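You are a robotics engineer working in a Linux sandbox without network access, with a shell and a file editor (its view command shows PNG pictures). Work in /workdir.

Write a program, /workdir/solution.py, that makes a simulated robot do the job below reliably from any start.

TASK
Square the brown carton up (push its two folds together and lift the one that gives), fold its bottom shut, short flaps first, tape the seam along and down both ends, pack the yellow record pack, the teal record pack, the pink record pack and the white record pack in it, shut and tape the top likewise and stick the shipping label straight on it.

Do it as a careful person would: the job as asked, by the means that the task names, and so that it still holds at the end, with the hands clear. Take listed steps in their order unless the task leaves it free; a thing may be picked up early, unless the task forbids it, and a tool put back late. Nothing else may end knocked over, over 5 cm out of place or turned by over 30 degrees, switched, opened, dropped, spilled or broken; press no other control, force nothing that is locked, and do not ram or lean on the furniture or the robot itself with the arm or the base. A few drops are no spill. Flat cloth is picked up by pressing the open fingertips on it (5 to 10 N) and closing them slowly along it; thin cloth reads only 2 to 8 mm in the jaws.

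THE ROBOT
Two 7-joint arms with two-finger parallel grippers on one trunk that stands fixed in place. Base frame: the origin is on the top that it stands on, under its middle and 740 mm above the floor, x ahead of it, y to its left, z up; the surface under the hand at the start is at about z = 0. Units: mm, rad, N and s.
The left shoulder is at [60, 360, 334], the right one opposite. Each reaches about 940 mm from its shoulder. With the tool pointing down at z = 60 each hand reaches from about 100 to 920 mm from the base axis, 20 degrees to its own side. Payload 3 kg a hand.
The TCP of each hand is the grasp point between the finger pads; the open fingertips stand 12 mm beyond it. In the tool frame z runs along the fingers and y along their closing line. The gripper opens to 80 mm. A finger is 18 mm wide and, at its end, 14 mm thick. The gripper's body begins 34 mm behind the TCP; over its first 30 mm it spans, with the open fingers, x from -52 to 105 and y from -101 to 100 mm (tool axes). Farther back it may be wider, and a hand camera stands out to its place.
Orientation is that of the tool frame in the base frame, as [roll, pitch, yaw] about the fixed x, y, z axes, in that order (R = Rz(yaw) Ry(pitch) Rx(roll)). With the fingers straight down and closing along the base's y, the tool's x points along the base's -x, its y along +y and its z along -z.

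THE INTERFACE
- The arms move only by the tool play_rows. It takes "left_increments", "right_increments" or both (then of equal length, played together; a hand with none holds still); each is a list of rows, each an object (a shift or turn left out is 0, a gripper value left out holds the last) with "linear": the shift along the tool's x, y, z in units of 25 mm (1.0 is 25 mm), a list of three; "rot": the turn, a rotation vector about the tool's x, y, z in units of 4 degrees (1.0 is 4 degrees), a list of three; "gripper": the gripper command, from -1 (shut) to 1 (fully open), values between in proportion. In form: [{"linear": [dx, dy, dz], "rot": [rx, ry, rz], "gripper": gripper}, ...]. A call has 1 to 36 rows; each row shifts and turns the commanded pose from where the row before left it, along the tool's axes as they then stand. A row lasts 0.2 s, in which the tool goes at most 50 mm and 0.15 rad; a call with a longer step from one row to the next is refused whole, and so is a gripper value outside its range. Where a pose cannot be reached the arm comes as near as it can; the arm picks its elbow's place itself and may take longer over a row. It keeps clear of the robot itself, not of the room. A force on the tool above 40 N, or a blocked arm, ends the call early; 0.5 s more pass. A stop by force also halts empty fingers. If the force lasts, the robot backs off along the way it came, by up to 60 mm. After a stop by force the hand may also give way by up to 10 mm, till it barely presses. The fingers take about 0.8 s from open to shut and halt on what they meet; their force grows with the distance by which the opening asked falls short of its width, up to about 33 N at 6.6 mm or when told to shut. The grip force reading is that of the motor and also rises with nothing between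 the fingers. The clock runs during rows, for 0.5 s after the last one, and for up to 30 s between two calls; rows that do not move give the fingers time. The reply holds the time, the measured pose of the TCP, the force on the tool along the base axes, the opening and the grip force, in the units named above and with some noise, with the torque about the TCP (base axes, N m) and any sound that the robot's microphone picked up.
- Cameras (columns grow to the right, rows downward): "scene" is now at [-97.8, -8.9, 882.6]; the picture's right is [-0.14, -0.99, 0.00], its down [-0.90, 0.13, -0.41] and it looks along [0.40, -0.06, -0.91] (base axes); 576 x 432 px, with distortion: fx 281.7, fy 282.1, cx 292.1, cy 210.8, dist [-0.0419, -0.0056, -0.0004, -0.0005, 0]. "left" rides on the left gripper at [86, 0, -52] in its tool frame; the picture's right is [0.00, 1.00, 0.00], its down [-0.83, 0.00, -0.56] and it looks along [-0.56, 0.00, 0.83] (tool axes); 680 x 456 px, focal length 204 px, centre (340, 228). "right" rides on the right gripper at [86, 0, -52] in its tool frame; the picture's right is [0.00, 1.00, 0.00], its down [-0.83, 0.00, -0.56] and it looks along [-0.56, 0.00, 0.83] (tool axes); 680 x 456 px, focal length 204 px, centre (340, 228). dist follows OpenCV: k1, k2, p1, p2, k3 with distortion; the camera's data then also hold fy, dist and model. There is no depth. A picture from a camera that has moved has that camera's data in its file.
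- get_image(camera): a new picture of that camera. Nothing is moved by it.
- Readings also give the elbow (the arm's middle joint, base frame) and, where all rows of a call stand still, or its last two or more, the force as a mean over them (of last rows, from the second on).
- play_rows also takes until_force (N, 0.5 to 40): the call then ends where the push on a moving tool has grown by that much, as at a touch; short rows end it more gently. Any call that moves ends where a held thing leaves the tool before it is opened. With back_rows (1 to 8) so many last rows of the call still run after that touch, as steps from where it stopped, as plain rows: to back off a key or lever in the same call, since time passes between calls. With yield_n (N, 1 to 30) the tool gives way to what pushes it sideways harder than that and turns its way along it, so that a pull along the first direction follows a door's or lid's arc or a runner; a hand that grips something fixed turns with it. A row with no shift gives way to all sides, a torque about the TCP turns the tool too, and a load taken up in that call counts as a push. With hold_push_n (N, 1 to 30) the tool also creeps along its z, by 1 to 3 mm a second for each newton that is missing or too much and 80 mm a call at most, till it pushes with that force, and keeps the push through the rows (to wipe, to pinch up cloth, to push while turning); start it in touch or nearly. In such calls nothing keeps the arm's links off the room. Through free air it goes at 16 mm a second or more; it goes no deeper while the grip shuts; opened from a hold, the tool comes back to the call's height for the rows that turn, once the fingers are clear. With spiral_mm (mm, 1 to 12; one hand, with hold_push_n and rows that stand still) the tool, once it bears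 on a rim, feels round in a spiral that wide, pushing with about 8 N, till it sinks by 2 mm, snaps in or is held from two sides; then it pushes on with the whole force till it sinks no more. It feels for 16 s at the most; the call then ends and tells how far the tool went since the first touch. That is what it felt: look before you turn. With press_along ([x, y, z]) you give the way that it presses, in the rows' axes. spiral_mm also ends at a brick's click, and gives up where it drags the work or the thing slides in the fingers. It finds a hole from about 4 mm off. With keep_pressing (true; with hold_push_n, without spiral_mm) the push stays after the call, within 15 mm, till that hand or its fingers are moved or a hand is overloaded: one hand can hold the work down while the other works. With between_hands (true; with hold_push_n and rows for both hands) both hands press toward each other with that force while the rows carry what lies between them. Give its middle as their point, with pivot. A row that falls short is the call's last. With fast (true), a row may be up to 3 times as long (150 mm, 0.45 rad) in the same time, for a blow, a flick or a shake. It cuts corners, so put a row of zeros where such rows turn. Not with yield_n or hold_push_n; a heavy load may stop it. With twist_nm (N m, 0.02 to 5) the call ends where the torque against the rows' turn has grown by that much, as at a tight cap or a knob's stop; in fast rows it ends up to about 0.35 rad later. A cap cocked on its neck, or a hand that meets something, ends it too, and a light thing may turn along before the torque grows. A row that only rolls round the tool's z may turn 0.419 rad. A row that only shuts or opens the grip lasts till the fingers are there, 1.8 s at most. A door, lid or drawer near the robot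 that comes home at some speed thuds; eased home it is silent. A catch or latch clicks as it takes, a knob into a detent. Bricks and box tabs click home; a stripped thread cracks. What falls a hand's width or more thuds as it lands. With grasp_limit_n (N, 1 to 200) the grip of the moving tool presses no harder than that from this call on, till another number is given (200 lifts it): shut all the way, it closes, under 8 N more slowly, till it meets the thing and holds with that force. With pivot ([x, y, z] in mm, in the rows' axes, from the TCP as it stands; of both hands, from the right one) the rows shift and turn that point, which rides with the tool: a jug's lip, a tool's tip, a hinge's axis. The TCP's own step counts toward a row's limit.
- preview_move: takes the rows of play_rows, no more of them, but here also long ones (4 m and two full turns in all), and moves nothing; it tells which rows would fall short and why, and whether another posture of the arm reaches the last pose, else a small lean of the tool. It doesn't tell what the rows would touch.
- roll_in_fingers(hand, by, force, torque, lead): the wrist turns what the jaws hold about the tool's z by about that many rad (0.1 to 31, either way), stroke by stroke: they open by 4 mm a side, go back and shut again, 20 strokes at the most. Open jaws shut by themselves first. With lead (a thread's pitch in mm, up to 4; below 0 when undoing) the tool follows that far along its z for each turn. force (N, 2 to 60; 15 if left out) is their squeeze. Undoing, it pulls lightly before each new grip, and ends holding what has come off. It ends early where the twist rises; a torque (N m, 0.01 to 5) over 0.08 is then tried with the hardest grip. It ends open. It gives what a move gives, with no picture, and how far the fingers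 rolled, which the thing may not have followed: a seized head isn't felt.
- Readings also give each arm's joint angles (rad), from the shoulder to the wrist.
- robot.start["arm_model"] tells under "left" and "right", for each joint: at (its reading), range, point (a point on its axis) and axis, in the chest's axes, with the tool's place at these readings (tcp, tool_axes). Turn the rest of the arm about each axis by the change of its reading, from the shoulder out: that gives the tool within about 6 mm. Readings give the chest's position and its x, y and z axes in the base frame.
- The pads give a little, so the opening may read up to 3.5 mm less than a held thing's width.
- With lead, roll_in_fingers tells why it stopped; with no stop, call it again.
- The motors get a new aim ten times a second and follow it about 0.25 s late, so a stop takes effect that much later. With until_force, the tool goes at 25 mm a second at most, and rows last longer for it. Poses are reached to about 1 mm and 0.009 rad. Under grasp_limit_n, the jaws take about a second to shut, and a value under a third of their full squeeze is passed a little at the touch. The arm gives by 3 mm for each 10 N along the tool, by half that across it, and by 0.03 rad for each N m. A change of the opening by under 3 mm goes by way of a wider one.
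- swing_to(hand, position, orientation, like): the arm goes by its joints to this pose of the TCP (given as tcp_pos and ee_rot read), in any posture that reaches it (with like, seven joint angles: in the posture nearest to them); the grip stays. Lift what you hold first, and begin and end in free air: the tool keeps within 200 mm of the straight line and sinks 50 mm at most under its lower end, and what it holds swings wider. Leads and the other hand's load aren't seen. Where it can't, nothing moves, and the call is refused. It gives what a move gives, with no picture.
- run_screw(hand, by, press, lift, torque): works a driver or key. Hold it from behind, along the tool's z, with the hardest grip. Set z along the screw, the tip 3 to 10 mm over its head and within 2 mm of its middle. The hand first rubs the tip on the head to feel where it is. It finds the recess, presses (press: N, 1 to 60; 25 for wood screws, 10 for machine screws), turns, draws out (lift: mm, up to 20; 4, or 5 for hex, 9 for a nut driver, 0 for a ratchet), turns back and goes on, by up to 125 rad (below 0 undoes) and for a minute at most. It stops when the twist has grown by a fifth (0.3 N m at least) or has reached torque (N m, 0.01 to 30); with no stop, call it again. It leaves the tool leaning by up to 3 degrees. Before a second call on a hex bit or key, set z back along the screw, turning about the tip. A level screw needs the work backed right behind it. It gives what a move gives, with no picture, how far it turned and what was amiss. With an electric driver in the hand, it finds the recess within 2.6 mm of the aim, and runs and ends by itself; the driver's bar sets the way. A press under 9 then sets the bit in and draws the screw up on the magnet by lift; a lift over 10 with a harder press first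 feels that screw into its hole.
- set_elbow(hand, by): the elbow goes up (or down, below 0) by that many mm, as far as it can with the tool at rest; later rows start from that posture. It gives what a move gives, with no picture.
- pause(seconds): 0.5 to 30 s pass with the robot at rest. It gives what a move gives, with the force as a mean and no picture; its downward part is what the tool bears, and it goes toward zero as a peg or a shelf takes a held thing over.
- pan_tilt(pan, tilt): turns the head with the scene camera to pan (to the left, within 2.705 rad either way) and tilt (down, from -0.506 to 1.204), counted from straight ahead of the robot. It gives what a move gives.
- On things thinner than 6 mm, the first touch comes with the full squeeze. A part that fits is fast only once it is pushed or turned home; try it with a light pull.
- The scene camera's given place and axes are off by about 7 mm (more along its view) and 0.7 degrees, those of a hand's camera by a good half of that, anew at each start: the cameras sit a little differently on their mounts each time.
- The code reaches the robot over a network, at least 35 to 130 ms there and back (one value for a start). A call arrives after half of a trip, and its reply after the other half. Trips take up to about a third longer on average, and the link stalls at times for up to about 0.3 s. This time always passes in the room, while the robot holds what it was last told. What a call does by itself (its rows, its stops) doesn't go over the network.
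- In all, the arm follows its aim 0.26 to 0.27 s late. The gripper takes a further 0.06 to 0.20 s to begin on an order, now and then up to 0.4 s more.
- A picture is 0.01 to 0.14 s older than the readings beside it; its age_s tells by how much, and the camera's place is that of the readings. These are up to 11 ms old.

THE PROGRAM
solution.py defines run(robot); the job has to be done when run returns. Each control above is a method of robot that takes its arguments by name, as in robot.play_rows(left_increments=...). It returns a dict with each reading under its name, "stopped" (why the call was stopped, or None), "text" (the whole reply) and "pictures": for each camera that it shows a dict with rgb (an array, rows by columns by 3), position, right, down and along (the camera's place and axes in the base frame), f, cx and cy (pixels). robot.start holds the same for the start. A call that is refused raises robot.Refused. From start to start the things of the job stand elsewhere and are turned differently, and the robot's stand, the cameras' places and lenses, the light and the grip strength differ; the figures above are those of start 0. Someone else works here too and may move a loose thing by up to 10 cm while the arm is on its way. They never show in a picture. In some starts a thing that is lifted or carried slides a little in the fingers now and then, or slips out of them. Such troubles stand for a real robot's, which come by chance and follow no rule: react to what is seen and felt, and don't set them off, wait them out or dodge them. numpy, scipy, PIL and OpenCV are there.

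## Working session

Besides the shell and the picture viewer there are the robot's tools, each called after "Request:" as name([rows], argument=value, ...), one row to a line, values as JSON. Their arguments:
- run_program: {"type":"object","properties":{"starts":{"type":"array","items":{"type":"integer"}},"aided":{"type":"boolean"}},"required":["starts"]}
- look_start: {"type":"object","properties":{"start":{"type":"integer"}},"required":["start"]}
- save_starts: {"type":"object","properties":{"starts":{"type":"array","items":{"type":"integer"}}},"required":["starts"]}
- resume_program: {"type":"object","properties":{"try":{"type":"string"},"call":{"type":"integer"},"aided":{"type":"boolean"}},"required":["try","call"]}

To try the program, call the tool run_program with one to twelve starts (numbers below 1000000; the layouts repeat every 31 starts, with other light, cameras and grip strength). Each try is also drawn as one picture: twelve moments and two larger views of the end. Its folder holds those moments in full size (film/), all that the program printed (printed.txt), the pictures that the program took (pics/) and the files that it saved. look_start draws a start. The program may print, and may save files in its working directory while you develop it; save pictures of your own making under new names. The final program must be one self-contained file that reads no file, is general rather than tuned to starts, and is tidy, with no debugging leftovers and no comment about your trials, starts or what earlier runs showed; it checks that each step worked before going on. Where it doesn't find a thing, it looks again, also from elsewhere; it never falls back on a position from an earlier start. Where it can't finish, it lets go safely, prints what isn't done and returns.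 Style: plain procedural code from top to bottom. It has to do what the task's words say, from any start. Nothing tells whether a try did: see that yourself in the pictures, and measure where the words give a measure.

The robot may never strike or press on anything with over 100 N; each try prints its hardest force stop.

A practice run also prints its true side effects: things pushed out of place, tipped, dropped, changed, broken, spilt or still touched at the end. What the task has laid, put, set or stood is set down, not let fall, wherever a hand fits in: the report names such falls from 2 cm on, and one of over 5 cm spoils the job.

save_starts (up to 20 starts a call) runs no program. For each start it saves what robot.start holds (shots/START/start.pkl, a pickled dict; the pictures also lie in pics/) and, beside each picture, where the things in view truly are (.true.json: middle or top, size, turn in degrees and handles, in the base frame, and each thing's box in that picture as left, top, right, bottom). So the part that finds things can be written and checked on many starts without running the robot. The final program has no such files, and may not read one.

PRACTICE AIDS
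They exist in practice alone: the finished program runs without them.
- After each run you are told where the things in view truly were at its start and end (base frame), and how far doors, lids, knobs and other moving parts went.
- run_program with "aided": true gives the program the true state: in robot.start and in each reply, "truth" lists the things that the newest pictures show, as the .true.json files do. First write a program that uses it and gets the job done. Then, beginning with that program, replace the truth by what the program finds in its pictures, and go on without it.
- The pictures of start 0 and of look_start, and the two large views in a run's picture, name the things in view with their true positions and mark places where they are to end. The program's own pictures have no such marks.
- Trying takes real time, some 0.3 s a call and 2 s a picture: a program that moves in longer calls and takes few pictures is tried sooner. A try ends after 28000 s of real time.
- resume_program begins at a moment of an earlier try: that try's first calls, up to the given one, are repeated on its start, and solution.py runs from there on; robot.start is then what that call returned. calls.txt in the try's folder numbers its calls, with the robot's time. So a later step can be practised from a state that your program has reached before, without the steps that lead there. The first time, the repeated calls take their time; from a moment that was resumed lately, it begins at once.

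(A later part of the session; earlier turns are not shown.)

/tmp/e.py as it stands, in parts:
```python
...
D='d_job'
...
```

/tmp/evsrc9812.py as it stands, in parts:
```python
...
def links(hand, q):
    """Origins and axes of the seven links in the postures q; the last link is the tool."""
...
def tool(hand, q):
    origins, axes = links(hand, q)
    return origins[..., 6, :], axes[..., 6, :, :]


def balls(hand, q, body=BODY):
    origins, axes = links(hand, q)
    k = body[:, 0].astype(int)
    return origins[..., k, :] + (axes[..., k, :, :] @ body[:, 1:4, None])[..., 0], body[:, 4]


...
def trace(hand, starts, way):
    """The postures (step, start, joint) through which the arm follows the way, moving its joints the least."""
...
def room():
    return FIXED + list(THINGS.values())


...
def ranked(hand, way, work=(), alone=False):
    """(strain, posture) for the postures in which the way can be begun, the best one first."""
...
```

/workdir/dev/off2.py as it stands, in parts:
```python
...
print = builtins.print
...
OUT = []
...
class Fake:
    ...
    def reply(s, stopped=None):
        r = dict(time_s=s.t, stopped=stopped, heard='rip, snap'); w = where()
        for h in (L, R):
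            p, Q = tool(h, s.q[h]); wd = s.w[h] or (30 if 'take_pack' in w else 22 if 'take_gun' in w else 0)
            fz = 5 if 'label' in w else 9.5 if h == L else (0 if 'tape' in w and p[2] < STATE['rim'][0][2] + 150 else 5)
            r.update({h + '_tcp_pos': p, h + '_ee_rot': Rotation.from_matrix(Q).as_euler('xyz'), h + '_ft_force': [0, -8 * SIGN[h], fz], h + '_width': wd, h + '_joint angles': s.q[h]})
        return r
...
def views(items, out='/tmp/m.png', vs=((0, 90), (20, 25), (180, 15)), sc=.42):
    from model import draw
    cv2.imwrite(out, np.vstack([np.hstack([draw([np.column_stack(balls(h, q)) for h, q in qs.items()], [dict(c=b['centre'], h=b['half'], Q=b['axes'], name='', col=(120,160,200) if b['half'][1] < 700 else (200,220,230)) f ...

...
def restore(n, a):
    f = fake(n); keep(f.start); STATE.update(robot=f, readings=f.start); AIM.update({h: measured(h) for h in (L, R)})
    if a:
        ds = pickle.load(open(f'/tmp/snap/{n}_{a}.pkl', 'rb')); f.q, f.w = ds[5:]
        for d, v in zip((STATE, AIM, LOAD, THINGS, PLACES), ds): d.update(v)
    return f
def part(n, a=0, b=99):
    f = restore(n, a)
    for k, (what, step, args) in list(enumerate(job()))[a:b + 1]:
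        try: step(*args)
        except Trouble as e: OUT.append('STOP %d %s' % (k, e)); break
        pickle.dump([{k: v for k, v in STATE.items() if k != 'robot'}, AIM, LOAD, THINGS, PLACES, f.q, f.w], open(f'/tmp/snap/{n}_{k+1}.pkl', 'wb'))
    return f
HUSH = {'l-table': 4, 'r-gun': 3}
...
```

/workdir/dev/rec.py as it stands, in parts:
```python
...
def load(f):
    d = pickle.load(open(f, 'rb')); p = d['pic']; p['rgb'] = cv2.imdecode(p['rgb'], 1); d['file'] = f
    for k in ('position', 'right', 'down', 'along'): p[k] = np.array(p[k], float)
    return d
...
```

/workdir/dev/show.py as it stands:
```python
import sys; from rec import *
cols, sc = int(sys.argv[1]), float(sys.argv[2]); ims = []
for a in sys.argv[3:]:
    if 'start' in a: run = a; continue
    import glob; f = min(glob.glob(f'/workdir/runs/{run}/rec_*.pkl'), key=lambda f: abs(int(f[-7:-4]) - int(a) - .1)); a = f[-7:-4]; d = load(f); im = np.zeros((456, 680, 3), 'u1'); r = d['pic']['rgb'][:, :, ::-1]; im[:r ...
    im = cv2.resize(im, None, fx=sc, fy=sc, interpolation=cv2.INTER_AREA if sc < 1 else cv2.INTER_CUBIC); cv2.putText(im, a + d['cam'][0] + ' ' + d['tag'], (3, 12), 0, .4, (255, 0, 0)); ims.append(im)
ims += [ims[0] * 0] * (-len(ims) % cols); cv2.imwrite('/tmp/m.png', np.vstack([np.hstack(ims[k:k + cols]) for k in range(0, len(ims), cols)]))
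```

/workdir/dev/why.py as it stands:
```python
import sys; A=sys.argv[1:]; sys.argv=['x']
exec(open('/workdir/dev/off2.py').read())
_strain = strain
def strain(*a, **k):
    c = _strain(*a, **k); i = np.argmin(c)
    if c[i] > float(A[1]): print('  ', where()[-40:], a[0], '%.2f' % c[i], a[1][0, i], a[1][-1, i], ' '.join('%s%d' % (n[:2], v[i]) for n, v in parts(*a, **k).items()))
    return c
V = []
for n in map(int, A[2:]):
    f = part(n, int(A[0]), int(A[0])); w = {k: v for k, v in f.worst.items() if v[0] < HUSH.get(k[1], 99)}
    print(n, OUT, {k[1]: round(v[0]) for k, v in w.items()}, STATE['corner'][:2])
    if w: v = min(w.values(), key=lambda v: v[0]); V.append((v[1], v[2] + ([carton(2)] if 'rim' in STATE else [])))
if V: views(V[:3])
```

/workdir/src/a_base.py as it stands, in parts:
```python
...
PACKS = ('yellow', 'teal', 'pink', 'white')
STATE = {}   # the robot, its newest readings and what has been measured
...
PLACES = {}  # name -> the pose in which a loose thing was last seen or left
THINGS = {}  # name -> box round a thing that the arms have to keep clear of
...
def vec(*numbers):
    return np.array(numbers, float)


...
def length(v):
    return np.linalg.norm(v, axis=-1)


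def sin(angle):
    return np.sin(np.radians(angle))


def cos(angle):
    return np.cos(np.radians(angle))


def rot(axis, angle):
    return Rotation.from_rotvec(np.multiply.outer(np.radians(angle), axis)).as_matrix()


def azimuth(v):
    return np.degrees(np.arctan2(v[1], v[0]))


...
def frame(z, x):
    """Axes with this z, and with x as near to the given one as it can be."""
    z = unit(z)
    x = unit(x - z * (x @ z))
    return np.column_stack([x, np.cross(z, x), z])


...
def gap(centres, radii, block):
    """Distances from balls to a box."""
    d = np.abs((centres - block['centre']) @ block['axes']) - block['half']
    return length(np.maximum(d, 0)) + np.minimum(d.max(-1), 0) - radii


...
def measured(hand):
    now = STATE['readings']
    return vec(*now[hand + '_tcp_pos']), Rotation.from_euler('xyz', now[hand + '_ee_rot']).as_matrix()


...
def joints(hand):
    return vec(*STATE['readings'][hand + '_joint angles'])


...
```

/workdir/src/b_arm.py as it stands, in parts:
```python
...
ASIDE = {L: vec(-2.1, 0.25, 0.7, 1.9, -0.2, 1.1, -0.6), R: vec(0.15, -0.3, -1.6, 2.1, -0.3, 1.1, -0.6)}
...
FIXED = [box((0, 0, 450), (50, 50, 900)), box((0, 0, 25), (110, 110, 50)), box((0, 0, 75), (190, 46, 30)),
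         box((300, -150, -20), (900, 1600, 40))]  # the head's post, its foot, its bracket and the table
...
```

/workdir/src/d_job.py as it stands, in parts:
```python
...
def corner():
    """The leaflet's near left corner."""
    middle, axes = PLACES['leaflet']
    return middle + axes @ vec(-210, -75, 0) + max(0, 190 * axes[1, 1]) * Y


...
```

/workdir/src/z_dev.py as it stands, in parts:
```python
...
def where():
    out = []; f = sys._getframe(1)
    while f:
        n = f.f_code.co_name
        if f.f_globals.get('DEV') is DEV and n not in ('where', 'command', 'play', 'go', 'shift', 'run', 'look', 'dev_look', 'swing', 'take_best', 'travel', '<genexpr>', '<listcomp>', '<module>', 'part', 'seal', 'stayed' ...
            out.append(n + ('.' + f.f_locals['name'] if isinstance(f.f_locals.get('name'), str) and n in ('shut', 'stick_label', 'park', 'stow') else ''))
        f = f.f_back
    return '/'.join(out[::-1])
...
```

View /tmp/m.png

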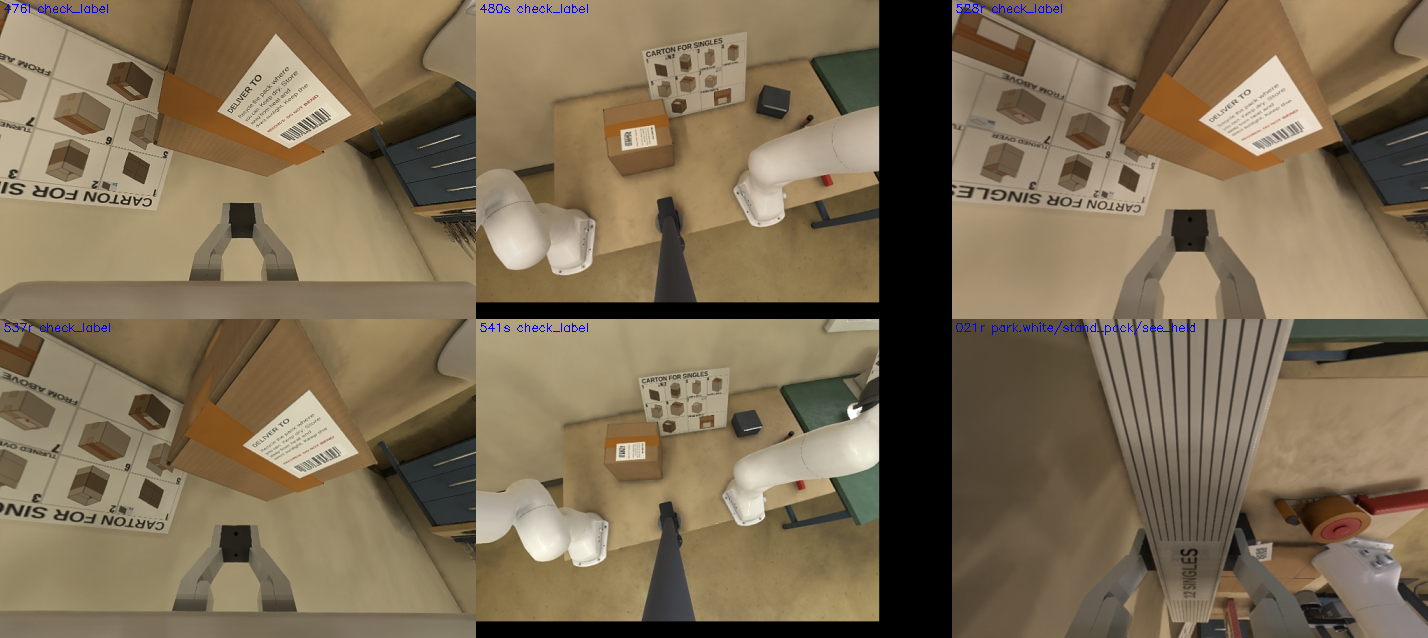

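```bash
cd /workdir/dev; cat > /tmp/t.py <<'E'
import sys; sys.argv=['x']
exec(open('/workdir/dev/off2.py').read())
V=[]
for run,n,p in (('56',440,(278,-439,173)),('46',418,(312,-475,76)),('45',404,(302,-429,109)),('41',487,(336,-472,73))):
    d=pickle.load(open(f'/workdir/runs/066_start{run}/rec_{n}.pkl','rb')); STATE['readings']=d['r']; THINGS.update(d['things'])
    q=trace(L,joints(L),[measured(L),(vec(*p),measured(L)[1])])[-1,0]
    c,r=balls(L,q); g=gap(c,r,FIXED[0]); k=g.argmin(); O=links(L,q)[0]
    c2,r2=balls(R,joints(R)); D=length(c[:,None]-c2)-r[:,None]-r2; i,j=np.unravel_index(D.argmin(),D.shape)
    seg=lambda a,b: np.linspace(a,b,50)
    print(run,q,'post gap %.0f ball %d'%(g[k],k),c[k],'elbow',O[3],'wrist',O[4],'axis dist fore %.0f upper %.0f'%(length(seg(O[3],O[4])[:,:2]).min(),length(seg(O[0],O[3])[:,:2]).min()),'| arms %.0f'%D.min(),i,j,c[i],c2[j])
    V.append(({L:q,R:joints(R)},room()))
print(d['r'].keys())
views(V[:3])
E
python3 /tmp/t.py; grep -h -i "body\|other arm" /workdir/runs/*/log.txt | cut -c1-220 | tail -20
```

```text
56 [-2.2 -0.9 -2.6  1.5  0.4 -0.1 -2.5] post gap 79 ball 36 [151.5  78.6 482.8] elbow [199.7  93.3 460.7] wrist [ 208.6 -241.9  256.3] axis dist fore 202 upper 220 | arms 70 27 44 [ 205.4 -244.3  259.3] [  49.8 -295.8  334. ]
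46 [ 1.2  1.3  0.   1.1 -0.2 -0.1 -1.4] post gap 31 ball 36 [113.8  33.6 349.5] elbow [165.8  51.3 347.9] wrist [ 266.5 -262.6  134.5] axis dist fore 174 upper 173 | arms 105 26 45 [ 257.8 -281.2  232.6] [  60. -360.  234.]
45 [ 1.   1.1  0.3  1.5  0.1 -0.2 -2. ] post gap 69 ball 36 [148.   58.1 437.8] elbow [197.2  77.1 422.2] wrist [ 234.5 -224.2  172.9] axis dist fore 205 upper 211 | arms 99 22 45 [ 245.1 -355.8  229.4] [  60. -360.  234.]
41 [ 1.2  1.3  0.1  1.  -0.2 -0.1 -1.5] post gap 48 ball 36 [130.2  36.5 344.1] elbow [181.   56.7 337.8] wrist [ 281.8 -261.5  130.7] axis dist fore 190 upper 189 | arms 128 27 47 [ 276.9 -262.7  130.6] [  60.  -360.   100.7]
dict_keys(['stopped', 'text', 'time_s', 'left_tcp_pos', 'left_ee_rot', 'left_ft_force', 'left_wrist_torque', 'left_width', 'left_grasp_force', 'left_joint angles', 'left_elbow', 'right_tcp_pos', 'right_ee_rot', 'right_ft_force', 'right_wrist_torque', 'right_width', 'right_grasp_force', 'right_joint angles', 'right_elbow', "left joints allow a turn about the tool's z of", 'chest position', 'chest axes', 'head pan, tilt', 'stops so far'])
  #2 {'right hand out of reach, approached as far as the arm can': "row 5 (row 5: the arm would meet the robot's body; short by 19.0 mm and 0.0 rad)"}
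  #4 {'right hand out of reach, approached as far as the arm can': "row 1 (row 1: the arm would meet the robot's body; short by 29.0 mm and 0.0 rad)"}
  #18 {'left hand out of reach, approached as far as the arm can': "row 14 (row 14: the arm would meet the robot's body; short by 0.0 mm and 0.14 rad)"}
#387 784 stick_label/take_label l(242,-403,119) F(-1,1,0) w0  STOP stopped in row 5 (left hand): the arm was blocked (arm near the other arm); the commanded pose is now the meas 
PRINT Stopped at sticking the label on: stopped in row 5 (left hand): the arm was blocked (arm near the other arm); the commanded pose is now the measured one.
#405 904 stick_label/take_label l(302,-429,109) F(0,0,0) w46  STOP stopped in row 4 (left hand): the arm was blocked (arm near the robot's body); the commanded pose is now the m 
PRINT Trouble in sticking the label on: stopped in row 4 (left hand): the arm was blocked (arm near the robot's body); the commanded pose is now the measured one
#425 940 stick_label/take_label l(306,-443,80) F(-1,1,0) w46  STOP stopped in row 3 (left hand): the arm was blocked (arm near the robot's body); the commanded pose is now the m 
PRINT Trouble in sticking the label on: stopped in row 3 (left hand): the arm was blocked (arm near the robot's body); the commanded pose is now the measured one
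#442 972 stick_label/take_label l(303,-429,104) F(-1,0,0) w46  STOP stopped in row 4 (left hand): the arm was blocked (arm near the robot's body); the commanded pose is now the m 
PRINT Trouble in sticking the label on: stopped in row 4 (left hand): the arm was blocked (arm near the robot's body); the commanded pose is now the measured one
#421 946 stick_label/take_label l(312,-475,76) F(-1,0,0) w46  STOP stopped in row 4 (left hand): the arm was blocked (arm near the robot's body); the commanded pose is now the m {'the left forearm leant on something, up 
PRINT Trouble in sticking the label on: stopped in row 4 (left hand): the arm was blocked (arm near the robot's body); the commanded pose is now the measured one
#445 959 stick_label/take_label l(278,-439,173) F(0,0,1) w0  STOP stopped in row 9 (left hand): the arm was blocked (arm near the other arm); the commanded pose is now the meas 
PRINT Trouble in sticking the label on: stopped in row 9 (left hand): the arm was blocked (arm near the other arm); the commanded pose is now the measured one
#447 962 retreat l(279,-436,177) F(0,0,0) w0  STOP stopped in row 2 (left hand): the arm was blocked (arm near the other arm); the commanded pose is now the meas 
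#448 964 retreat l(278,-432,184) F(0,0,0) w0 r(87,-897,384) F(0,0,0) w50  STOP stopped in row 9 (left hand): the arm was blocked (arm near the other arm); the commanded pose is now the meas 
#449 966 retreat l(278,-432,184) F(0,-1,-1) w0  STOP stopped in row 1 (left hand): the arm was blocked (arm near the other arm); the commanded pose is now the meas 
#464 992 retreat l(278,-429,193) F(0,-1,0) w0  STOP stopped in row 3 (left hand): the arm was blocked (arm near the other arm); the commanded pose is now the meas 
```

View /tmp/m.png

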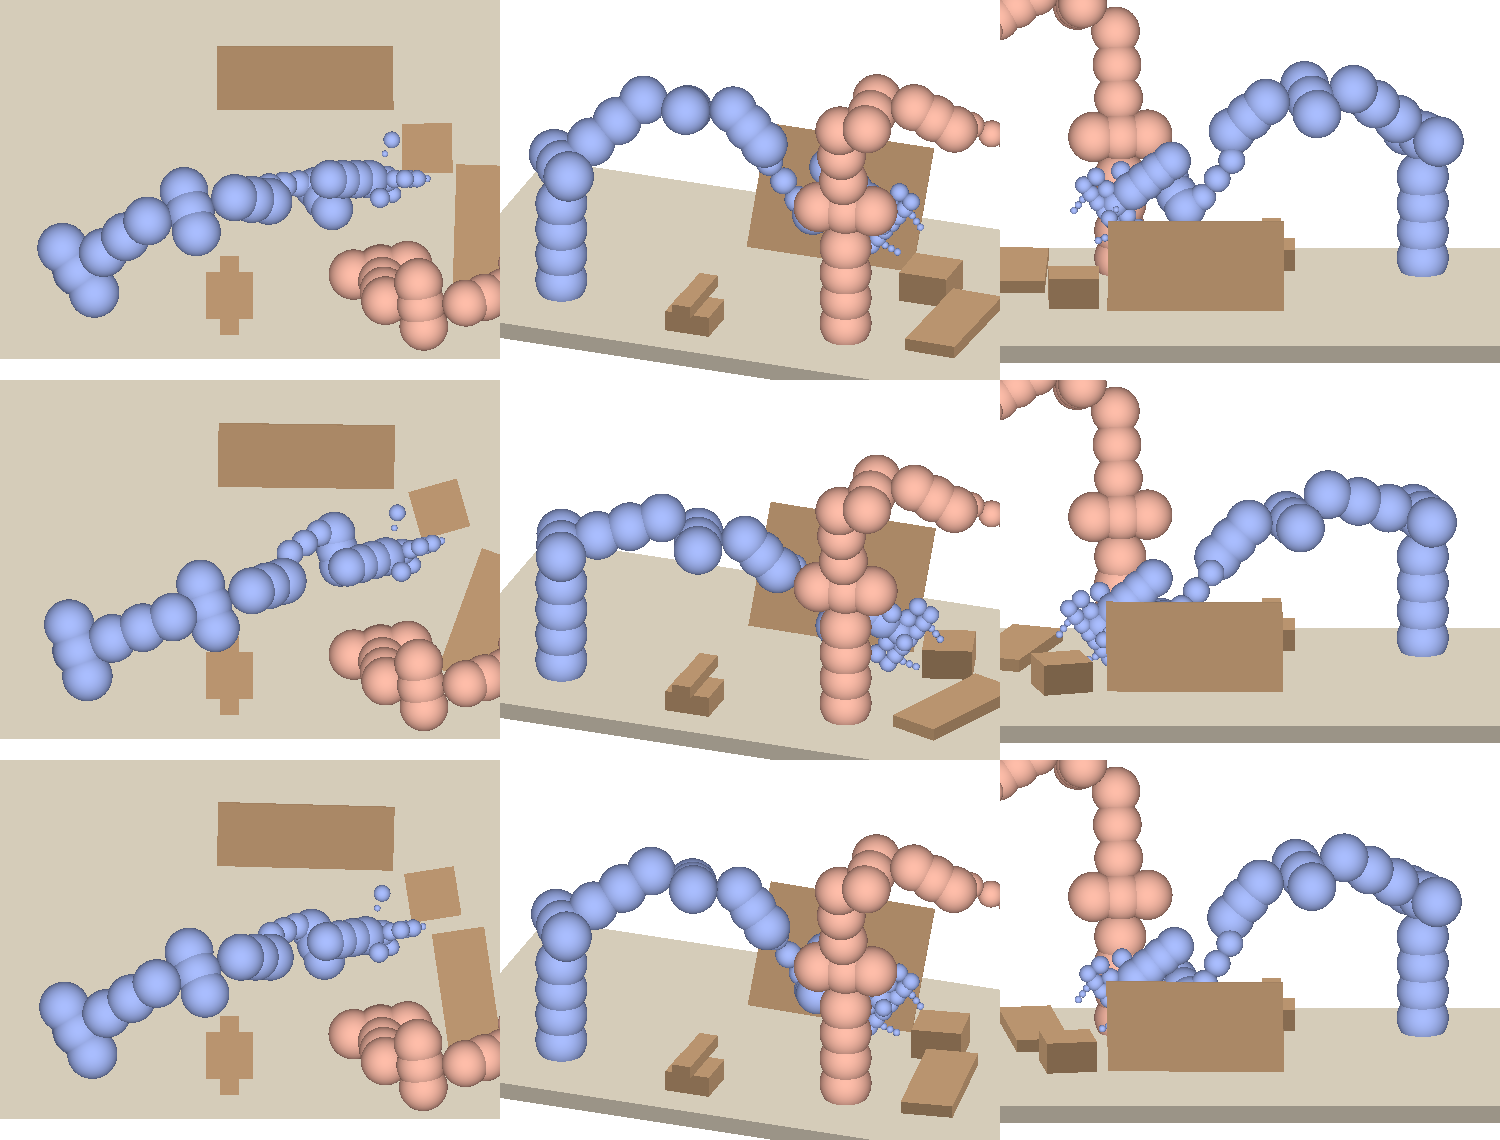

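```bash
cd /workdir/dev; grep -h "leant" /workdir/runs/06*/log.txt | cut -c1-330; ls ../runs/066_start56 | grep -A4 rec_440 | tr '\n' ' '; cat > /tmp/t.py <<'E'
import sys; sys.argv=['x']
exec(open('/workdir/dev/off2.py').read())
import glob
np.set_printoptions(precision=2)
for run,lo,hi in (('56',436,463),('46',414,419),('45',400,445),('41',484,493)):
  for f in sorted(glob.glob(f'/workdir/runs/066_start{run}/rec_*.pkl')):
    if not lo<=int(f[-7:-4])<=hi: continue
    d=pickle.load(open(f,'rb')); STATE['readings']=d['r']
    print(run,f[-7:-4],d['cam'],joints(L),measured(L)[0],d['r']['left_elbow'],joints(R)[:3])
E
python3 /tmp/t.py; python3 show.py 3 0.7 066_start56 456 066_start46 416 066_start45 404
```

```text
#98 188 square l(366,462,170) F(3,7,-4) w0 r(404,196,159) F(4,-5,-4) w0 bw=75 box(274,295,141 y-79) lw=105 rw=105 STOP stopped in row 22 (left hand): the arm was blocked (upper arm on something outside); the commanded pose is now {'the left upper arm leant on something, up to 44 N': ''}
#98 190 square l(367,433,170) F(2,5,-2) w0 r(388,161,156) F(5,-6,-4) w0 bw=77 box(265,275,141 y-83) lw=103 rw=103 STOP stopped in row 21 (left hand): the arm was blocked (upper arm on something outside); the commanded pose is now {'the left upper arm leant on something, up to 44 N': ''}
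#113 194 square l(371,429,169) F(4,7,-4) w0 r(382,153,158) F(1,-6,-2) w0 bw=78 box(260,274,141 y-85) lw=102 rw=102 STOP stopped in row 21 (left hand): the arm was blocked (upper arm on something outside); the commanded pose is now {'the left upper arm leant on something, up to 44 N': ''}
#96 174 square l(370,428,169) F(3,9,-2) w0 r(379,151,158) F(3,-8,-3) w0 bw=78 box(261,273,142 y-85) lw=102 rw=102 STOP stopped in row 21 (left hand): the arm was blocked (upper arm on something outside); the commanded pose is now {'the left upper arm leant on something, up to 45 N': ''}
#97 183 square l(376,441,172) F(6,7,-6) w0 r(393,175,160) F(4,-5,-2) w0 bw=75 box(269,284,141 y-84) lw=105 rw=105 STOP stopped in row 22 (left hand): the arm was blocked (upper arm on something outside); the commanded pose is now {'the left upper arm leant on something, up to 44 N': ''}
#95 180 square l(366,354,193) F(-2,2,1) w0 r(380,167,176) F(3,-3,-3) w0 bB=-5 bw=46 box(266,200,136 y-83) lB=8 lw=134 rw=134  {'the left upper arm leant on something, up to 26 N': ''}
#96 186 square l(363,462,36) F(0,1,1) w0 r(377,195,192) F(0,0,0) w0 bB=-1 bw=119 box(270,311,127 y-80) lw=61 rw=61  {'the left upper arm leant on something, up to 7 N': ''}
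#97 175 square l(376,457,191) F(4,6,-2) w0 r(385,268,178) F(-1,-3,2) w0 bw=47 box(267,307,137 y-85) lB=-6 lw=133 rw=133  {'the left upper arm leant on something, up to 31 N': ''}
#421 946 stick_label/take_label l(312,-475,76) F(-1,0,0) w46  STOP stopped in row 4 (left hand): the arm was blocked (arm near the robot's body); the commanded pose is now the m {'the left forearm leant on something, up to 5 N': ''}
rec_440.pkl rec_456.pkl rec_475.pkl rec_484.pkl rec_485.pkl 56 437 left [-2.39 -0.86 -2.44  1.76  0.38 -0.21 -2.53] [ 276.7 -386.5  181.7] [228.5, 128.9, 493.2] [ 0.15 -0.3  -1.61]
56 438 scene [-2.39 -0.86 -2.44  1.76  0.38 -0.21 -2.53] [ 276.7 -386.5  181.7] [228.5, 128.9, 493.2] [ 0.15 -0.3  -1.61]
56 440 left [-2.32 -1.13 -2.48  1.57  0.27 -0.28 -2.54] [ 277.2 -407.3   82.2] [233.9, 95.4, 411.0] [ 0.16 -0.3  -1.61]
56 456 scene [-2.21 -0.91 -2.62  1.56  0.32 -0.12 -2.39] [ 278.2 -432.5  183.8] [203.7, 100.4, 471.8] [ 0.17 -0.57 -1.52]
46 415 left [ 1.2   0.9   0.05  1.49 -0.23 -0.15 -1.43] [ 305.2 -439.9  182.2] [164.5, 79.9, 468.7] [ 0.16 -0.3  -1.61]
46 416 scene [ 1.2   0.9   0.05  1.49 -0.23 -0.15 -1.43] [ 305.2 -439.9  182.2] [164.5, 79.9, 468.7] [ 0.16 -0.3  -1.61]
46 418 left [ 1.24  1.18  0.01  1.24 -0.21 -0.19 -1.4 ] [ 309.2 -458.    84.5] [166.1, 54.1, 377.9] [ 0.16 -0.3  -1.61]
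45 403 left [ 1.01  0.85  0.34  1.64  0.09 -0.21 -1.96] [ 298.  -413.2  181.4] [190.8, 100.6, 486.1] [ 0.14 -0.3  -1.59]
45 404 scene [ 1.01  0.85  0.34  1.64  0.09 -0.21 -1.96] [ 298.  -413.2  181.4] [190.8, 100.6, 486.1] [ 0.14 -0.3  -1.59]
45 414 scene [-2.02  0.24  0.61  1.9  -0.17  1.1  -0.61] [129.9 950.7 295.3] [43.9, 504.2, 625.5] [ 0.15 -0.3  -1.6 ]
45 419 left [ 1.05  0.85  0.27  1.63  0.   -0.22 -1.83] [ 299.  -416.1  181.3] [186.4, 95.3, 483.3] [ 0.15 -0.3  -1.6 ]
45 420 scene [ 1.05  0.85  0.27  1.63  0.   -0.22 -1.83] [ 299.  -416.1  181.3] [186.4, 95.3, 483.3] [ 0.15 -0.3  -1.6 ]
45 422 left [ 1.07  1.13  0.27  1.4  -0.06 -0.25 -1.84] [ 304.2 -434.9   83.1] [195.3, 69.5, 398.9] [ 0.15 -0.3  -1.6 ]
45 435 scene [-2.04  0.23  0.63  1.9  -0.17  1.09 -0.62] [129.1 950.4 295.9] [43.0, 503.6, 627.0] [ 0.15 -0.3  -1.6 ]
45 440 left [ 0.98  0.86  0.38  1.64  0.11 -0.21 -2.02] [ 300.7 -413.1  181.8] [194.1, 100.9, 484.0] [ 0.15 -0.3  -1.6 ]
45 441 scene [ 0.98  0.86  0.38  1.64  0.11 -0.21 -2.02] [ 300.7 -413.1  181.8] [194.1, 100.9, 484.0] [ 0.15 -0.3  -1.6 ]
41 484 left [ 1.13  0.87  0.12  1.55 -0.18 -0.18 -1.53] [ 322.2 -423.3  182.8] [178.9, 89.8, 474.7] [ 0.16 -0.3  -1.61]
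41 485 scene [ 1.13  0.87  0.12  1.55 -0.18 -0.18 -1.53] [ 322.2 -423.3  182.8] [178.9, 89.8, 474.7] [ 0.16 -0.3  -1.61]
41 487 left [ 1.17  1.16  0.08  1.29 -0.18 -0.21 -1.52] [ 327.2 -443.9   83.9] [183.3, 61.7, 385.1] [ 0.16 -0.3  -1.61]
41 493 left [ 1.16  1.03  0.11  1.25 -0.1  -0.04 -1.59] [ 336.9 -470.9  183.3] [174.8, 67.8, 427.1] [ 0.16 -0.3  -1.61]
```

View /tmp/m.png

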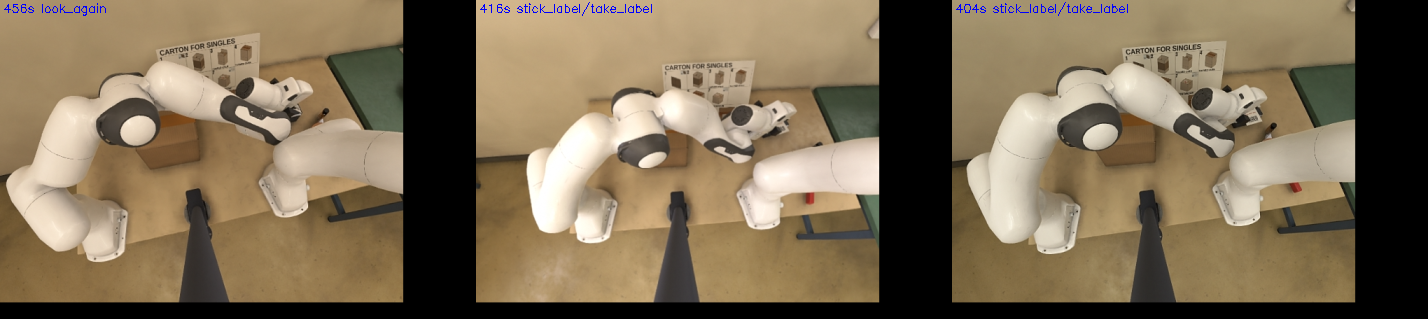

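```bash
cd /workdir/dev; cat > /tmp/t.py <<'E'
import sys; sys.argv=['x']
exec(open('/workdir/dev/off2.py').read())
def at(middle, free, back, up, side, cam, yaw, slope=38):
    out = side*np.cross(free, Z); o2 = rot(Z, -yaw*side) @ out
    return middle + 47 * free + 33*out + back * o2 + (up - 3) * Z, frame(-o2 * cos(slope) - Z * sin(slope), cam*side*np.cross(Z,o2))
for n in range(26):
    f=restore(n,1)
    for p in PACKS: del THINGS[p]
    f.q[L]=ASIDE[L]; STATE['readings']=f.reply()
    m,A=PLACES['feeder']; o=[]
    for side,cam,yaw in ((1,-1,0),(1,1,0),(1,-1,20),(1,1,20),(-1,-1,0),(-1,1,0),(-1,-1,-15)):
        if side<0: THINGS.pop('gun',None)
        way=[at(m,A[:,0],*s,side,cam,yaw) for s in ((50, 110), (30, 12), (0, 0), (0, 20), (0, 110))]
        o.append('%5.2f'%min(9,ranked(R,way)[0][0]))
    print('%2d'%n,m[:2],'%4d'%(azimuth(A[:,0])%360),*o)
E
OMP_NUM_THREADS=1 python3 /tmp/t.py
```

```text
 0 [ 386. -483.]  157  0.13  0.16  9.00  9.00  0.17  0.08  0.24
 1 [ 374. -548.]  151  0.12  0.15  0.75  9.00  0.16  0.08  0.17
 2 [ 289. -445.]  175  8.31  8.51  0.36  0.44  0.17  0.09  0.21
 3 [ 295. -516.]  185  9.00  9.00  9.00  9.00  0.14  0.08  0.14
 4 [ 279. -447.]  166  1.53  1.55  0.22  0.29  0.21  0.18  0.28
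 5 [ 262. -451.]  168  7.03  7.04  0.41  0.57  0.21  0.18  0.23
 6 [ 395. -479.]  179  0.16  0.17  0.17  0.17  0.15  0.07  0.16
 7 [ 274. -470.]  180  9.00  9.00  4.50  4.52  0.15  0.07  0.15
 8 [ 381. -474.]  175  0.15  0.17  0.16  0.19  0.15  0.09  0.16
 9 [ 391. -501.]  195  0.87  0.88  0.24  0.25  0.14  0.07  0.14
10 [ 391. -492.]  195  1.01  1.01  0.23  0.24  0.14  0.07  0.14
11 [ 271. -494.]  172  9.00  9.00  1.57  1.66  0.15  0.08  0.15
12 [ 290. -450.]  186  9.00  9.00  3.79  3.82  0.15  0.07  0.15
13 [ 415. -424.]  164  0.27  0.16  1.67  9.00  0.17  0.08  0.32
14 [ 359. -489.]  189  9.00  9.00  0.33  0.35  0.14  0.07  0.14
15 [ 372. -507.]  195  1.07  1.06  0.55  0.56  0.14  0.07  0.14
16 [ 259. -462.]  202  9.00  9.00  9.00  9.00  0.13  0.08  0.14
17 [ 373. -508.]  180  0.65  0.66  0.15  0.16  0.14  0.07  0.15
18 [ 362. -468.]  177  0.36  0.38  0.14  0.16  0.15  0.08  0.16
19 [ 363. -510.]  177  0.65  0.66  0.14  0.16  0.15  0.08  0.15
20 [ 412. -483.]  161  1.60  0.19  9.00  9.00  0.17  0.08  0.17
21 [ 369. -536.]  161  0.12  0.12  0.30  9.00  0.15  0.08  0.16
22 [ 387. -526.]  171  0.13  0.14  0.16  0.19  0.15  0.07  0.16
23 [ 388. -561.]  200  0.77  0.91  0.56  0.57  0.13  0.08  0.14
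24 [ 330. -435.]  182  2.89  2.94  0.22  0.24  0.15  0.08  0.17
25 [ 324. -470.]  180  9.00  9.00  0.31  0.34  0.15  0.08  0.15
```

```bash
cd /workdir/dev; sed -i "s/STATE\['corner'\]\[:2\]/corner()[:2]/; s/(\[carton(2)\] if 'rim' in STATE else \[\])/carton(2)/" why.py; python3 - <<'E'
import json
t=json.load(open('tables.json')); t['7']=[597,-830]; json.dump(t,open('tables.json','w'))
import glob
for n in range(26):
    T={t['name']:t for t in json.load(open(f'/workdir/shots/{n}/pics/000_scene.true.json'))['things']}; l=T['leaflet']; print(n,[round(v) for v in l['centre'][:2]],round(l['yaw']),end=' | ')
E
echo; grep -h "see#10 table" ../runs/066*/log.txt; export OMP_NUM_THREADS=1; (python3 why.py 6 0.8 7 > /tmp/w1.txt &); python3 why.py 19 0.7 0 11 12 21 | cut -c1-220; cat /tmp/w1.txt | cut -c1-220
```

```text
0 [526, -152] -89 | 1 [538, -239] -87 | 2 [532, -158] -95 | 3 [543, -209] -88 | 4 [546, -234] -92 | 5 [543, -207] -92 | 6 [538, -122] -89 | 7 [490, -180] -90 | 8 [531, -171] -92 | 9 [540, -175] -88 | 10 [539, -156] -91 | 11 [531, -242] -88 | 12 [522, -262] -91 | 13 [548, -107] -90 | 14 [542, -182] -91 | 15 [543, -181] -91 | 16 [538, -216] -88 | 17 [535, -206] -93 | 18 [539, -162] -90 | 19 [526, -206] -93 | 20 [533, -168] -88 | 21 [523, -235] -92 | 22 [537, -235] -91 | 23 [544, -214] -88 | 24 [540, -180] -90 | 25 [540, -180] -90 | 
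    see#10 table [ 297. -229.] 0 sh29 [ -3. -49.   0.]
    see#10 table [ 298. -180.] 0 sh32 [-2. -0.  0.]
    see#10 table [ 297. -178.] 0 sh28 [-3.  2.  0.]
    see#10 table [ 298. -179.] -0 sh33 [-2.  1. -0.]
    see#10 table [ 298. -180.] 0 sh32 [-2. -0.  0.]
    see#10 table [ 297. -180.] 0 sh31 [-3.  0.  0.]
    see#10 table [ 297. -180.] 0 sh35 [-3.  0.  0.]
   shut/hop_both/ranked/strain right 7.39 [ 0.3 -0.5  0.1  2.8  0.8  1.2 -0.7] [ 0.4 -0.3 -0.2  2.6  1.   1.3 -2.3] pa-5 sl23 ar103 ow138 st-179 in64
0 ['shut/hop_both:c7.74', 'STOP 19 no posture of the arms reaches there'] {} [425.9  59.6]
   shut/hop_both/ranked/strain right 6.65 [ 0.3 -0.5  0.1  2.8  0.8  1.2 -0.7] [ 0.4 -0.3 -0.2  2.6  1.   1.3 -2.3] pa-5 sl23 ar103 ow138 st-179 in64
11 ['shut/hop_both:c7.00', 'STOP 19 no posture of the arms reaches there'] {} [427.3 -28.9]
   shut/hop_both/ranked/strain right 8.09 [ 0.3 -0.5  0.1  2.8  0.8  1.2 -0.7] [ 0.4 -0.3 -0.2  2.6  1.   1.3 -2.3] pa-6 sl23 ar103 ow138 st-179 in64
12 ['shut/hop_both:c8.44', 'STOP 19 no posture of the arms reaches there'] {} [429.3 -50.3]
   shut/hop_both/ranked/strain right 4.15 [ 0.3 -0.5  0.1  2.8  0.8  1.2 -0.7] [ 0.4 -0.3 -0.2  2.6  1.   1.3 -2.3] pa-4 sl23 ar103 ow138 st-179 in64
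21 ['shut/hop_both:c4.50', 'STOP 19 no posture of the arms reaches there'] {} [434.  -21.8]
   stand_up/carry/hop_both/ranked/strain right 524.08 [ 1.2  0.7 -0.4  2.1  2.5  1.4 -0.3] [ 0.9 -0.1 -0.7  2.8  1.3  1.3  1.3] pa-18 sl21 ar23 ow130 st-139 in263
7 ['stand_up/carry/hop_both:c524.63', 'STOP 6 no posture of the arms reaches there'] {} [393.6  30. ]
```

```bash
cd /workdir/dev; grep -h " table " ../runs/066_start38/log.txt; tail -22 ../runs/066_start38/log.txt | cut -c1-150 | head -9; cat > /tmp/t.py <<'E'
import sys; sys.argv=['x']
exec(open('/workdir/dev/off2.py').read())
def blame(hand, q0, way):
    T=trace(hand,q0,way)[:,0]; c,r=balls(hand,T)
    for n,b in [*zip(('post','foot','br','table'),FIXED),*THINGS.items()]:
        g=gap(c[:,6:45],r[6:45],b); i,j=np.unravel_index(g.argmin(),g.shape)
        if g.min()<20: print('   ',hand,n,'%.0f'%g.min(),'step',i,'/',len(T),'ball',j+6,c[i,j+6],'tcp',tool(hand,T[i])[0])
_r=ranked
def ranked(hand,way,*a,**k):
    res=_r(hand,way,*a,**k)
    if res[0][0]>0.6 and res[0][1] is not None: print(where(),'%.2f'%res[0][0]); blame(hand,res[0][1],way)
    return res
E
cp /tmp/t.py blame.py; sed -i '1s/.*/import sys; A=sys.argv[1:]; sys.argv=["x"]/' blame.py; cat >> blame.py <<'E'
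for n in A[1:]:
    f=part(int(n),*map(int,A[0].split('-'))); print(n,OUT,{k:round(v[0]) for k,v in f.worst.items() if v[0]<HUSH.get(k[1],99)},corner()[:2],STATE['table'][:2])
E
OMP_NUM_THREADS=1 python3 blame.py 0-6 7
```

```text
    see#3 table [ 247. -178.] 0 sh25 [-53.   2.   0.]
    see#11 table [ 248. -179.] 0 sh32 [-52.   1.   0.]
#124 248 square l(394,406,192) F(0,2,0) w0 r(387,217,175) F(0,-2,-1) w0 bw=47 box(271,268,136 y-92) lw=133 rw=133  
#125 250 square l(394,406,192) F(0,2,0) w0 r(387,217,175) F(0,-2,-1) w0   
#126 255 square l(395,512,34) F(0,0,-1) w0 r(387,244,191) F(0,-1,3) w0 bw=93 box(274,385,107 y-92) lw=87 rw=87  
#127 257 square l(396,524,27) F(0,0,0) w0 r(387,229,195) F(-1,0,-1) w0 bw=99 box(275,398,94 y-92) lw=81 rw=81  
#128 258 square l(398,594,89) F(0,0,0) w80 r(385,168,213) F(0,1,0) w80   
    see#131 carton [369. 382.] -93 sh35 [-3. -4. -1.  8.]
  COST 10.17 stand_up/carry/hop_both
PRINT Trouble in standing it up: no posture of the arms reaches there
#132 262 retreat r(385,164,294) F(1,-1,1) w80   
stand_up/carry/hop_both/ranked 9.69
    right leaflet -7 step 9 / 46 ball 22 [426.9  16.5 100.5] tcp [363.5 154.5 106. ]
7 ['stand_up/carry/hop_both:c10.17', 'STOP 6 no posture of the arms reaches there'] {} [393.6  30. ] [ 597. -830.]
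```

```bash
cd /workdir/dev; cat ev.py rec.py; grep -h -B1 -E "see#[0-9]+ (white|pink|teal|yellow|gun) " ../runs/066*/log.txt | grep -A1 -E "^#[0-9]+ [0-9]+ (park\.[a-z]+|stow\.[a-z]+|tape) r.* w[23][0-9] " | grep see | awk '{$1="";print}' | sed 's/\[[^]]*\]//' | sort | awk '{printf "%s;", $0} END{print ""}' | sed 's/\. /,/g; s/  */ /g' | cut -c1-3000
```

```text
import sys, pickle, json, time, types, glob, os
import rec
src = lambda *n: '\n'.join(open('/workdir/src/%s.py' % k).read() for k in n)
open('/tmp/evsrc%d.py' % os.getpid(), 'w').write(src('a_base', 'b_arm', 'c_see', 'd_job'))
exec(compile(src('a_base', 'b_arm', 'c_see', 'd_job'), '/tmp/evsrc%d.py' % os.getpid(), 'exec'))
z = open('/workdir/src/z_dev.py').read(); exec(z[z.index('def true_upright'):z.index('def dev_look')])
np.set_printoptions(legacy="1.25", precision=1, suppress=True, linewidth=200)
M0 = dict(MOUNTS)
def begin(s):
    d = pickle.load(open(f'/workdir/shots/{s}/start.pkl', 'rb')); STATE.clear(); THINGS.clear(); LOAD.clear(); MOUNTS.update(M0)
    STATE.update(robot=types.SimpleNamespace(start=d), readings=d); T = {}
    for c in CAMERAS: T.update({t['name']: t for t in json.load(open(f'/workdir/shots/{s}/pics/000_{c}.true.json'))['things']})
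    return d, T
def draw(view, parts, pose, im=None, reach=5):
    im = view['rgb'][:, :, ::-1].copy() if im is None else im
    edges = placed(np.vstack([e for e, _ in parts]), pose); ch, out, off, cl, _ = matches(view, edges, [moved_box(b, pose) for _, b in parts if b], reach)
    for r, c, k in zip(*pixels(view, edges[ch, 0]), cl): cv2.circle(im, (int(c), int(r)), 1, (0, 255, 0) if k > .5 else (0, 255, 255) if k > .25 else (255, 0, 255), -1)
    return im
def masked(view):
    im = view['rgb'][:, :, ::-1].copy(); m = np.repeat(np.repeat(np.isfinite(view['past robot']), 4, 0), 4, 1); im[m] = im[m] * (1, .75, .6); return im
def montage(ims, cols, sc=1, f='/tmp/m.png'):
    out = []
    for r in ims:
        im = np.zeros((456, 680, 3), 'u1'); im[:r.shape[0], :r.shape[1]] = r; out.append(cv2.resize(im[:400], None, fx=sc, fy=sc, interpolation=cv2.INTER_AREA))
    out += [out[0] * 0] * (-len(out) % cols); cv2.imwrite(f, np.vstack([np.hstack(out[k:k + cols]) for k in range(0, len(out), cols)]))
def survey_views(run):
    d, T = begin(int(run.split('start')[1]))
    for c in (L, R): see_fingers(prepared(c, d['pictures'][c]))
    V = [prepared(c, d['pictures'][c]) for c in CAMERAS]
    for f in rec.files(run)[:3]:
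        r = rec.load(f); STATE['readings'] = r['r']; V.append(prepared(r['cam'], r['pic'])); T.update(r['truth'])
    return V, T
def tpose(t, z=0, dy=0): return vec(*t['centre'][:2], z), rot(Z, t['yaw'] + dy)
def fit_at(name, shape, views, pose, own=(), sp=(.5, .5, .3), leeway=8):
    for view in views:
        mount(view, MOUNTS['error']); view['free'] = np.minimum(view['past robot'], first_hit(view['eye'], view['rays'], [b for n, b in THINGS.items() if n != name]))
    e, s = np.reshape(own, (-1, 2)).T
    return fit(shape, lambda v: (pose[0] + vec(*v[:2], 0), rot(Z, v[2]) @ pose[1]), np.hstack([0, 0, 0, e]), (*sp, *s), views, leeway)
def colour_samples(C, views, parts, pose):
    for view in views:
        edges = placed(np.vstack([e for e, _ in parts]), pose); ch, out, off, cl, pitch = matches(view, edges, [moved_box(b, pose) for _, b in parts if b], 5)
        seen = shown(view, edges[ch, 0] - 3 * pitch[:, None] * out, 1.2 * pitch)
        for c, s in zip(edges[ch, 4], seen): C.setdefault(next(n for n in COLOURS if np.allclose(COLOURS[n][0], c)), []).append(s)
def colour_report(C):
    for n, a in C.items(): print(n, len(a), *[np.percentile(np.array(a)[:, k], (10, 50, 90)).round(2).tolist() for k in range(3)])
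import pickle, glob, cv2, numpy as np
def load(f):
    d = pickle.load(open(f, 'rb')); p = d['pic']; p['rgb'] = cv2.imdecode(p['rgb'], 1); d['file'] = f
    for k in ('position', 'right', 'down', 'along'): p[k] = np.array(p[k], float)
    return d
def files(run): return sorted(glob.glob(f'/workdir/runs/{run}/rec_*.pkl'))
def index(run): return [(f[-7:-4], *[pickle.load(open(f, 'rb'))[k] for k in ('cam', 'tag')]) for f in files(run)]
 gun 146 sh44 [-1,-0,-4.]; gun 63 sh43 [-1,1,1.]; gun 64 sh40 [ 1,-1,1.]; gun 64 sh47 [0,0,1.]; gun 66 sh46 [-0,1,0.]; gun 67 sh48 [0,0,1.]; gun 76 sh40 [-0,0,0.]; gun 79 sh44 [0,1,0.]; gun 82 sh41 [ 0,-0,-0.]; gun 82 sh47 [1,0,0.]; pink -89 sh57 [-2,0,-0.]; pink -89 sh62 [-1,0,-0.]; pink -89 sh63 [-0,1,-0.]; pink -90 sh46 [1,0,0.]; pink -90 sh52 [ 1,-1,-0.]; pink -90 sh55 [-0,1,-0.]; pink -90 sh55 [0,1,0.]; pink -90 sh58 [ 2,-0,-0.]; pink -90 sh59 [-0,-0,-0.]; pink -90 sh63 [-1,1,0.]; pink -90 sh63 [-1,2,-0.]; pink -90 sh65 [-1,1,-0.]; pink 90 sh42 [-1,0,0.]; pink 90 sh57 [-0,0,-0.]; teal -88 sh65 [ 1,-0,-1.]; teal -89 sh59 [-0,-1,-0.]; teal -89 sh61 [ 1,-1,-1.]; teal -90 sh54 [-0,2,-0.]; teal -90 sh63 [ 1,0,-0.]; teal -90 sh64 [ 2,-1,-0.]; teal -90 sh64 [ 2,-1,-1.]; teal 90 sh42 [-0,-1,0.]; teal 90 sh48 [ 5,6,-1.]; teal 90 sh50 [ 1,5,-1.]; teal 90 sh50 [-1,1,-0.]; teal 90 sh54 [-0,0,-0.]; teal 90 sh57 [-0,1,-0.]; teal 91 sh23 [-1,1,-4.]; white -89 sh29 [ 0,-1,-0.]; white -89 sh29 [-0,-0,-0.]; white -89 sh30 [-12,-2,-1.]; white -90 sh15 [-6,-1,-7.]; white -90 sh15 [-7,12,-8.]; white -90 sh17 [-0,-0,0.]; white -90 sh28 [ 0,0,-0.]; white -90 sh28 [ 1,1,-0.]; white -90 sh31 [-1,1,-1.]; white -90 sh32 [ 1,-0,-0.]; white -90 sh32 [-1,-5,-0.]; white -90 sh36 [-4,1,-1.]; white 90 sh19 [ 1,-0,-0.]; white 90 sh20 [-0,0,-0.]; white 90 sh26 [ 1,-0,-1.];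 white 90 sh28 [ 1,-1,-1.]; yellow -89 sh50 [ 1,-1,-0.]; yellow -89 sh59 [ 1,-2,-0.]; yellow -90 sh46 [ 0,1,-0.]; yellow -90 sh46 [ 2,-4,-0.]; yellow -90 sh46 [-0,1,0.]; yellow -90 sh48 [ 1,-0,0.]; yellow -90 sh48 [-2,0,-0.]; yellow -90 sh51 [ 0,1,-0.]; yellow -90 sh54 [0,0,0.]; yellow -90 sh55 [ 1,-2,-0.]; yellow -90 sh55 [ 2,-1,-0.]; yellow -90 sh55 [ 5,-1,-0.]; yellow -90 sh59 [ 1,-1,0.];
```

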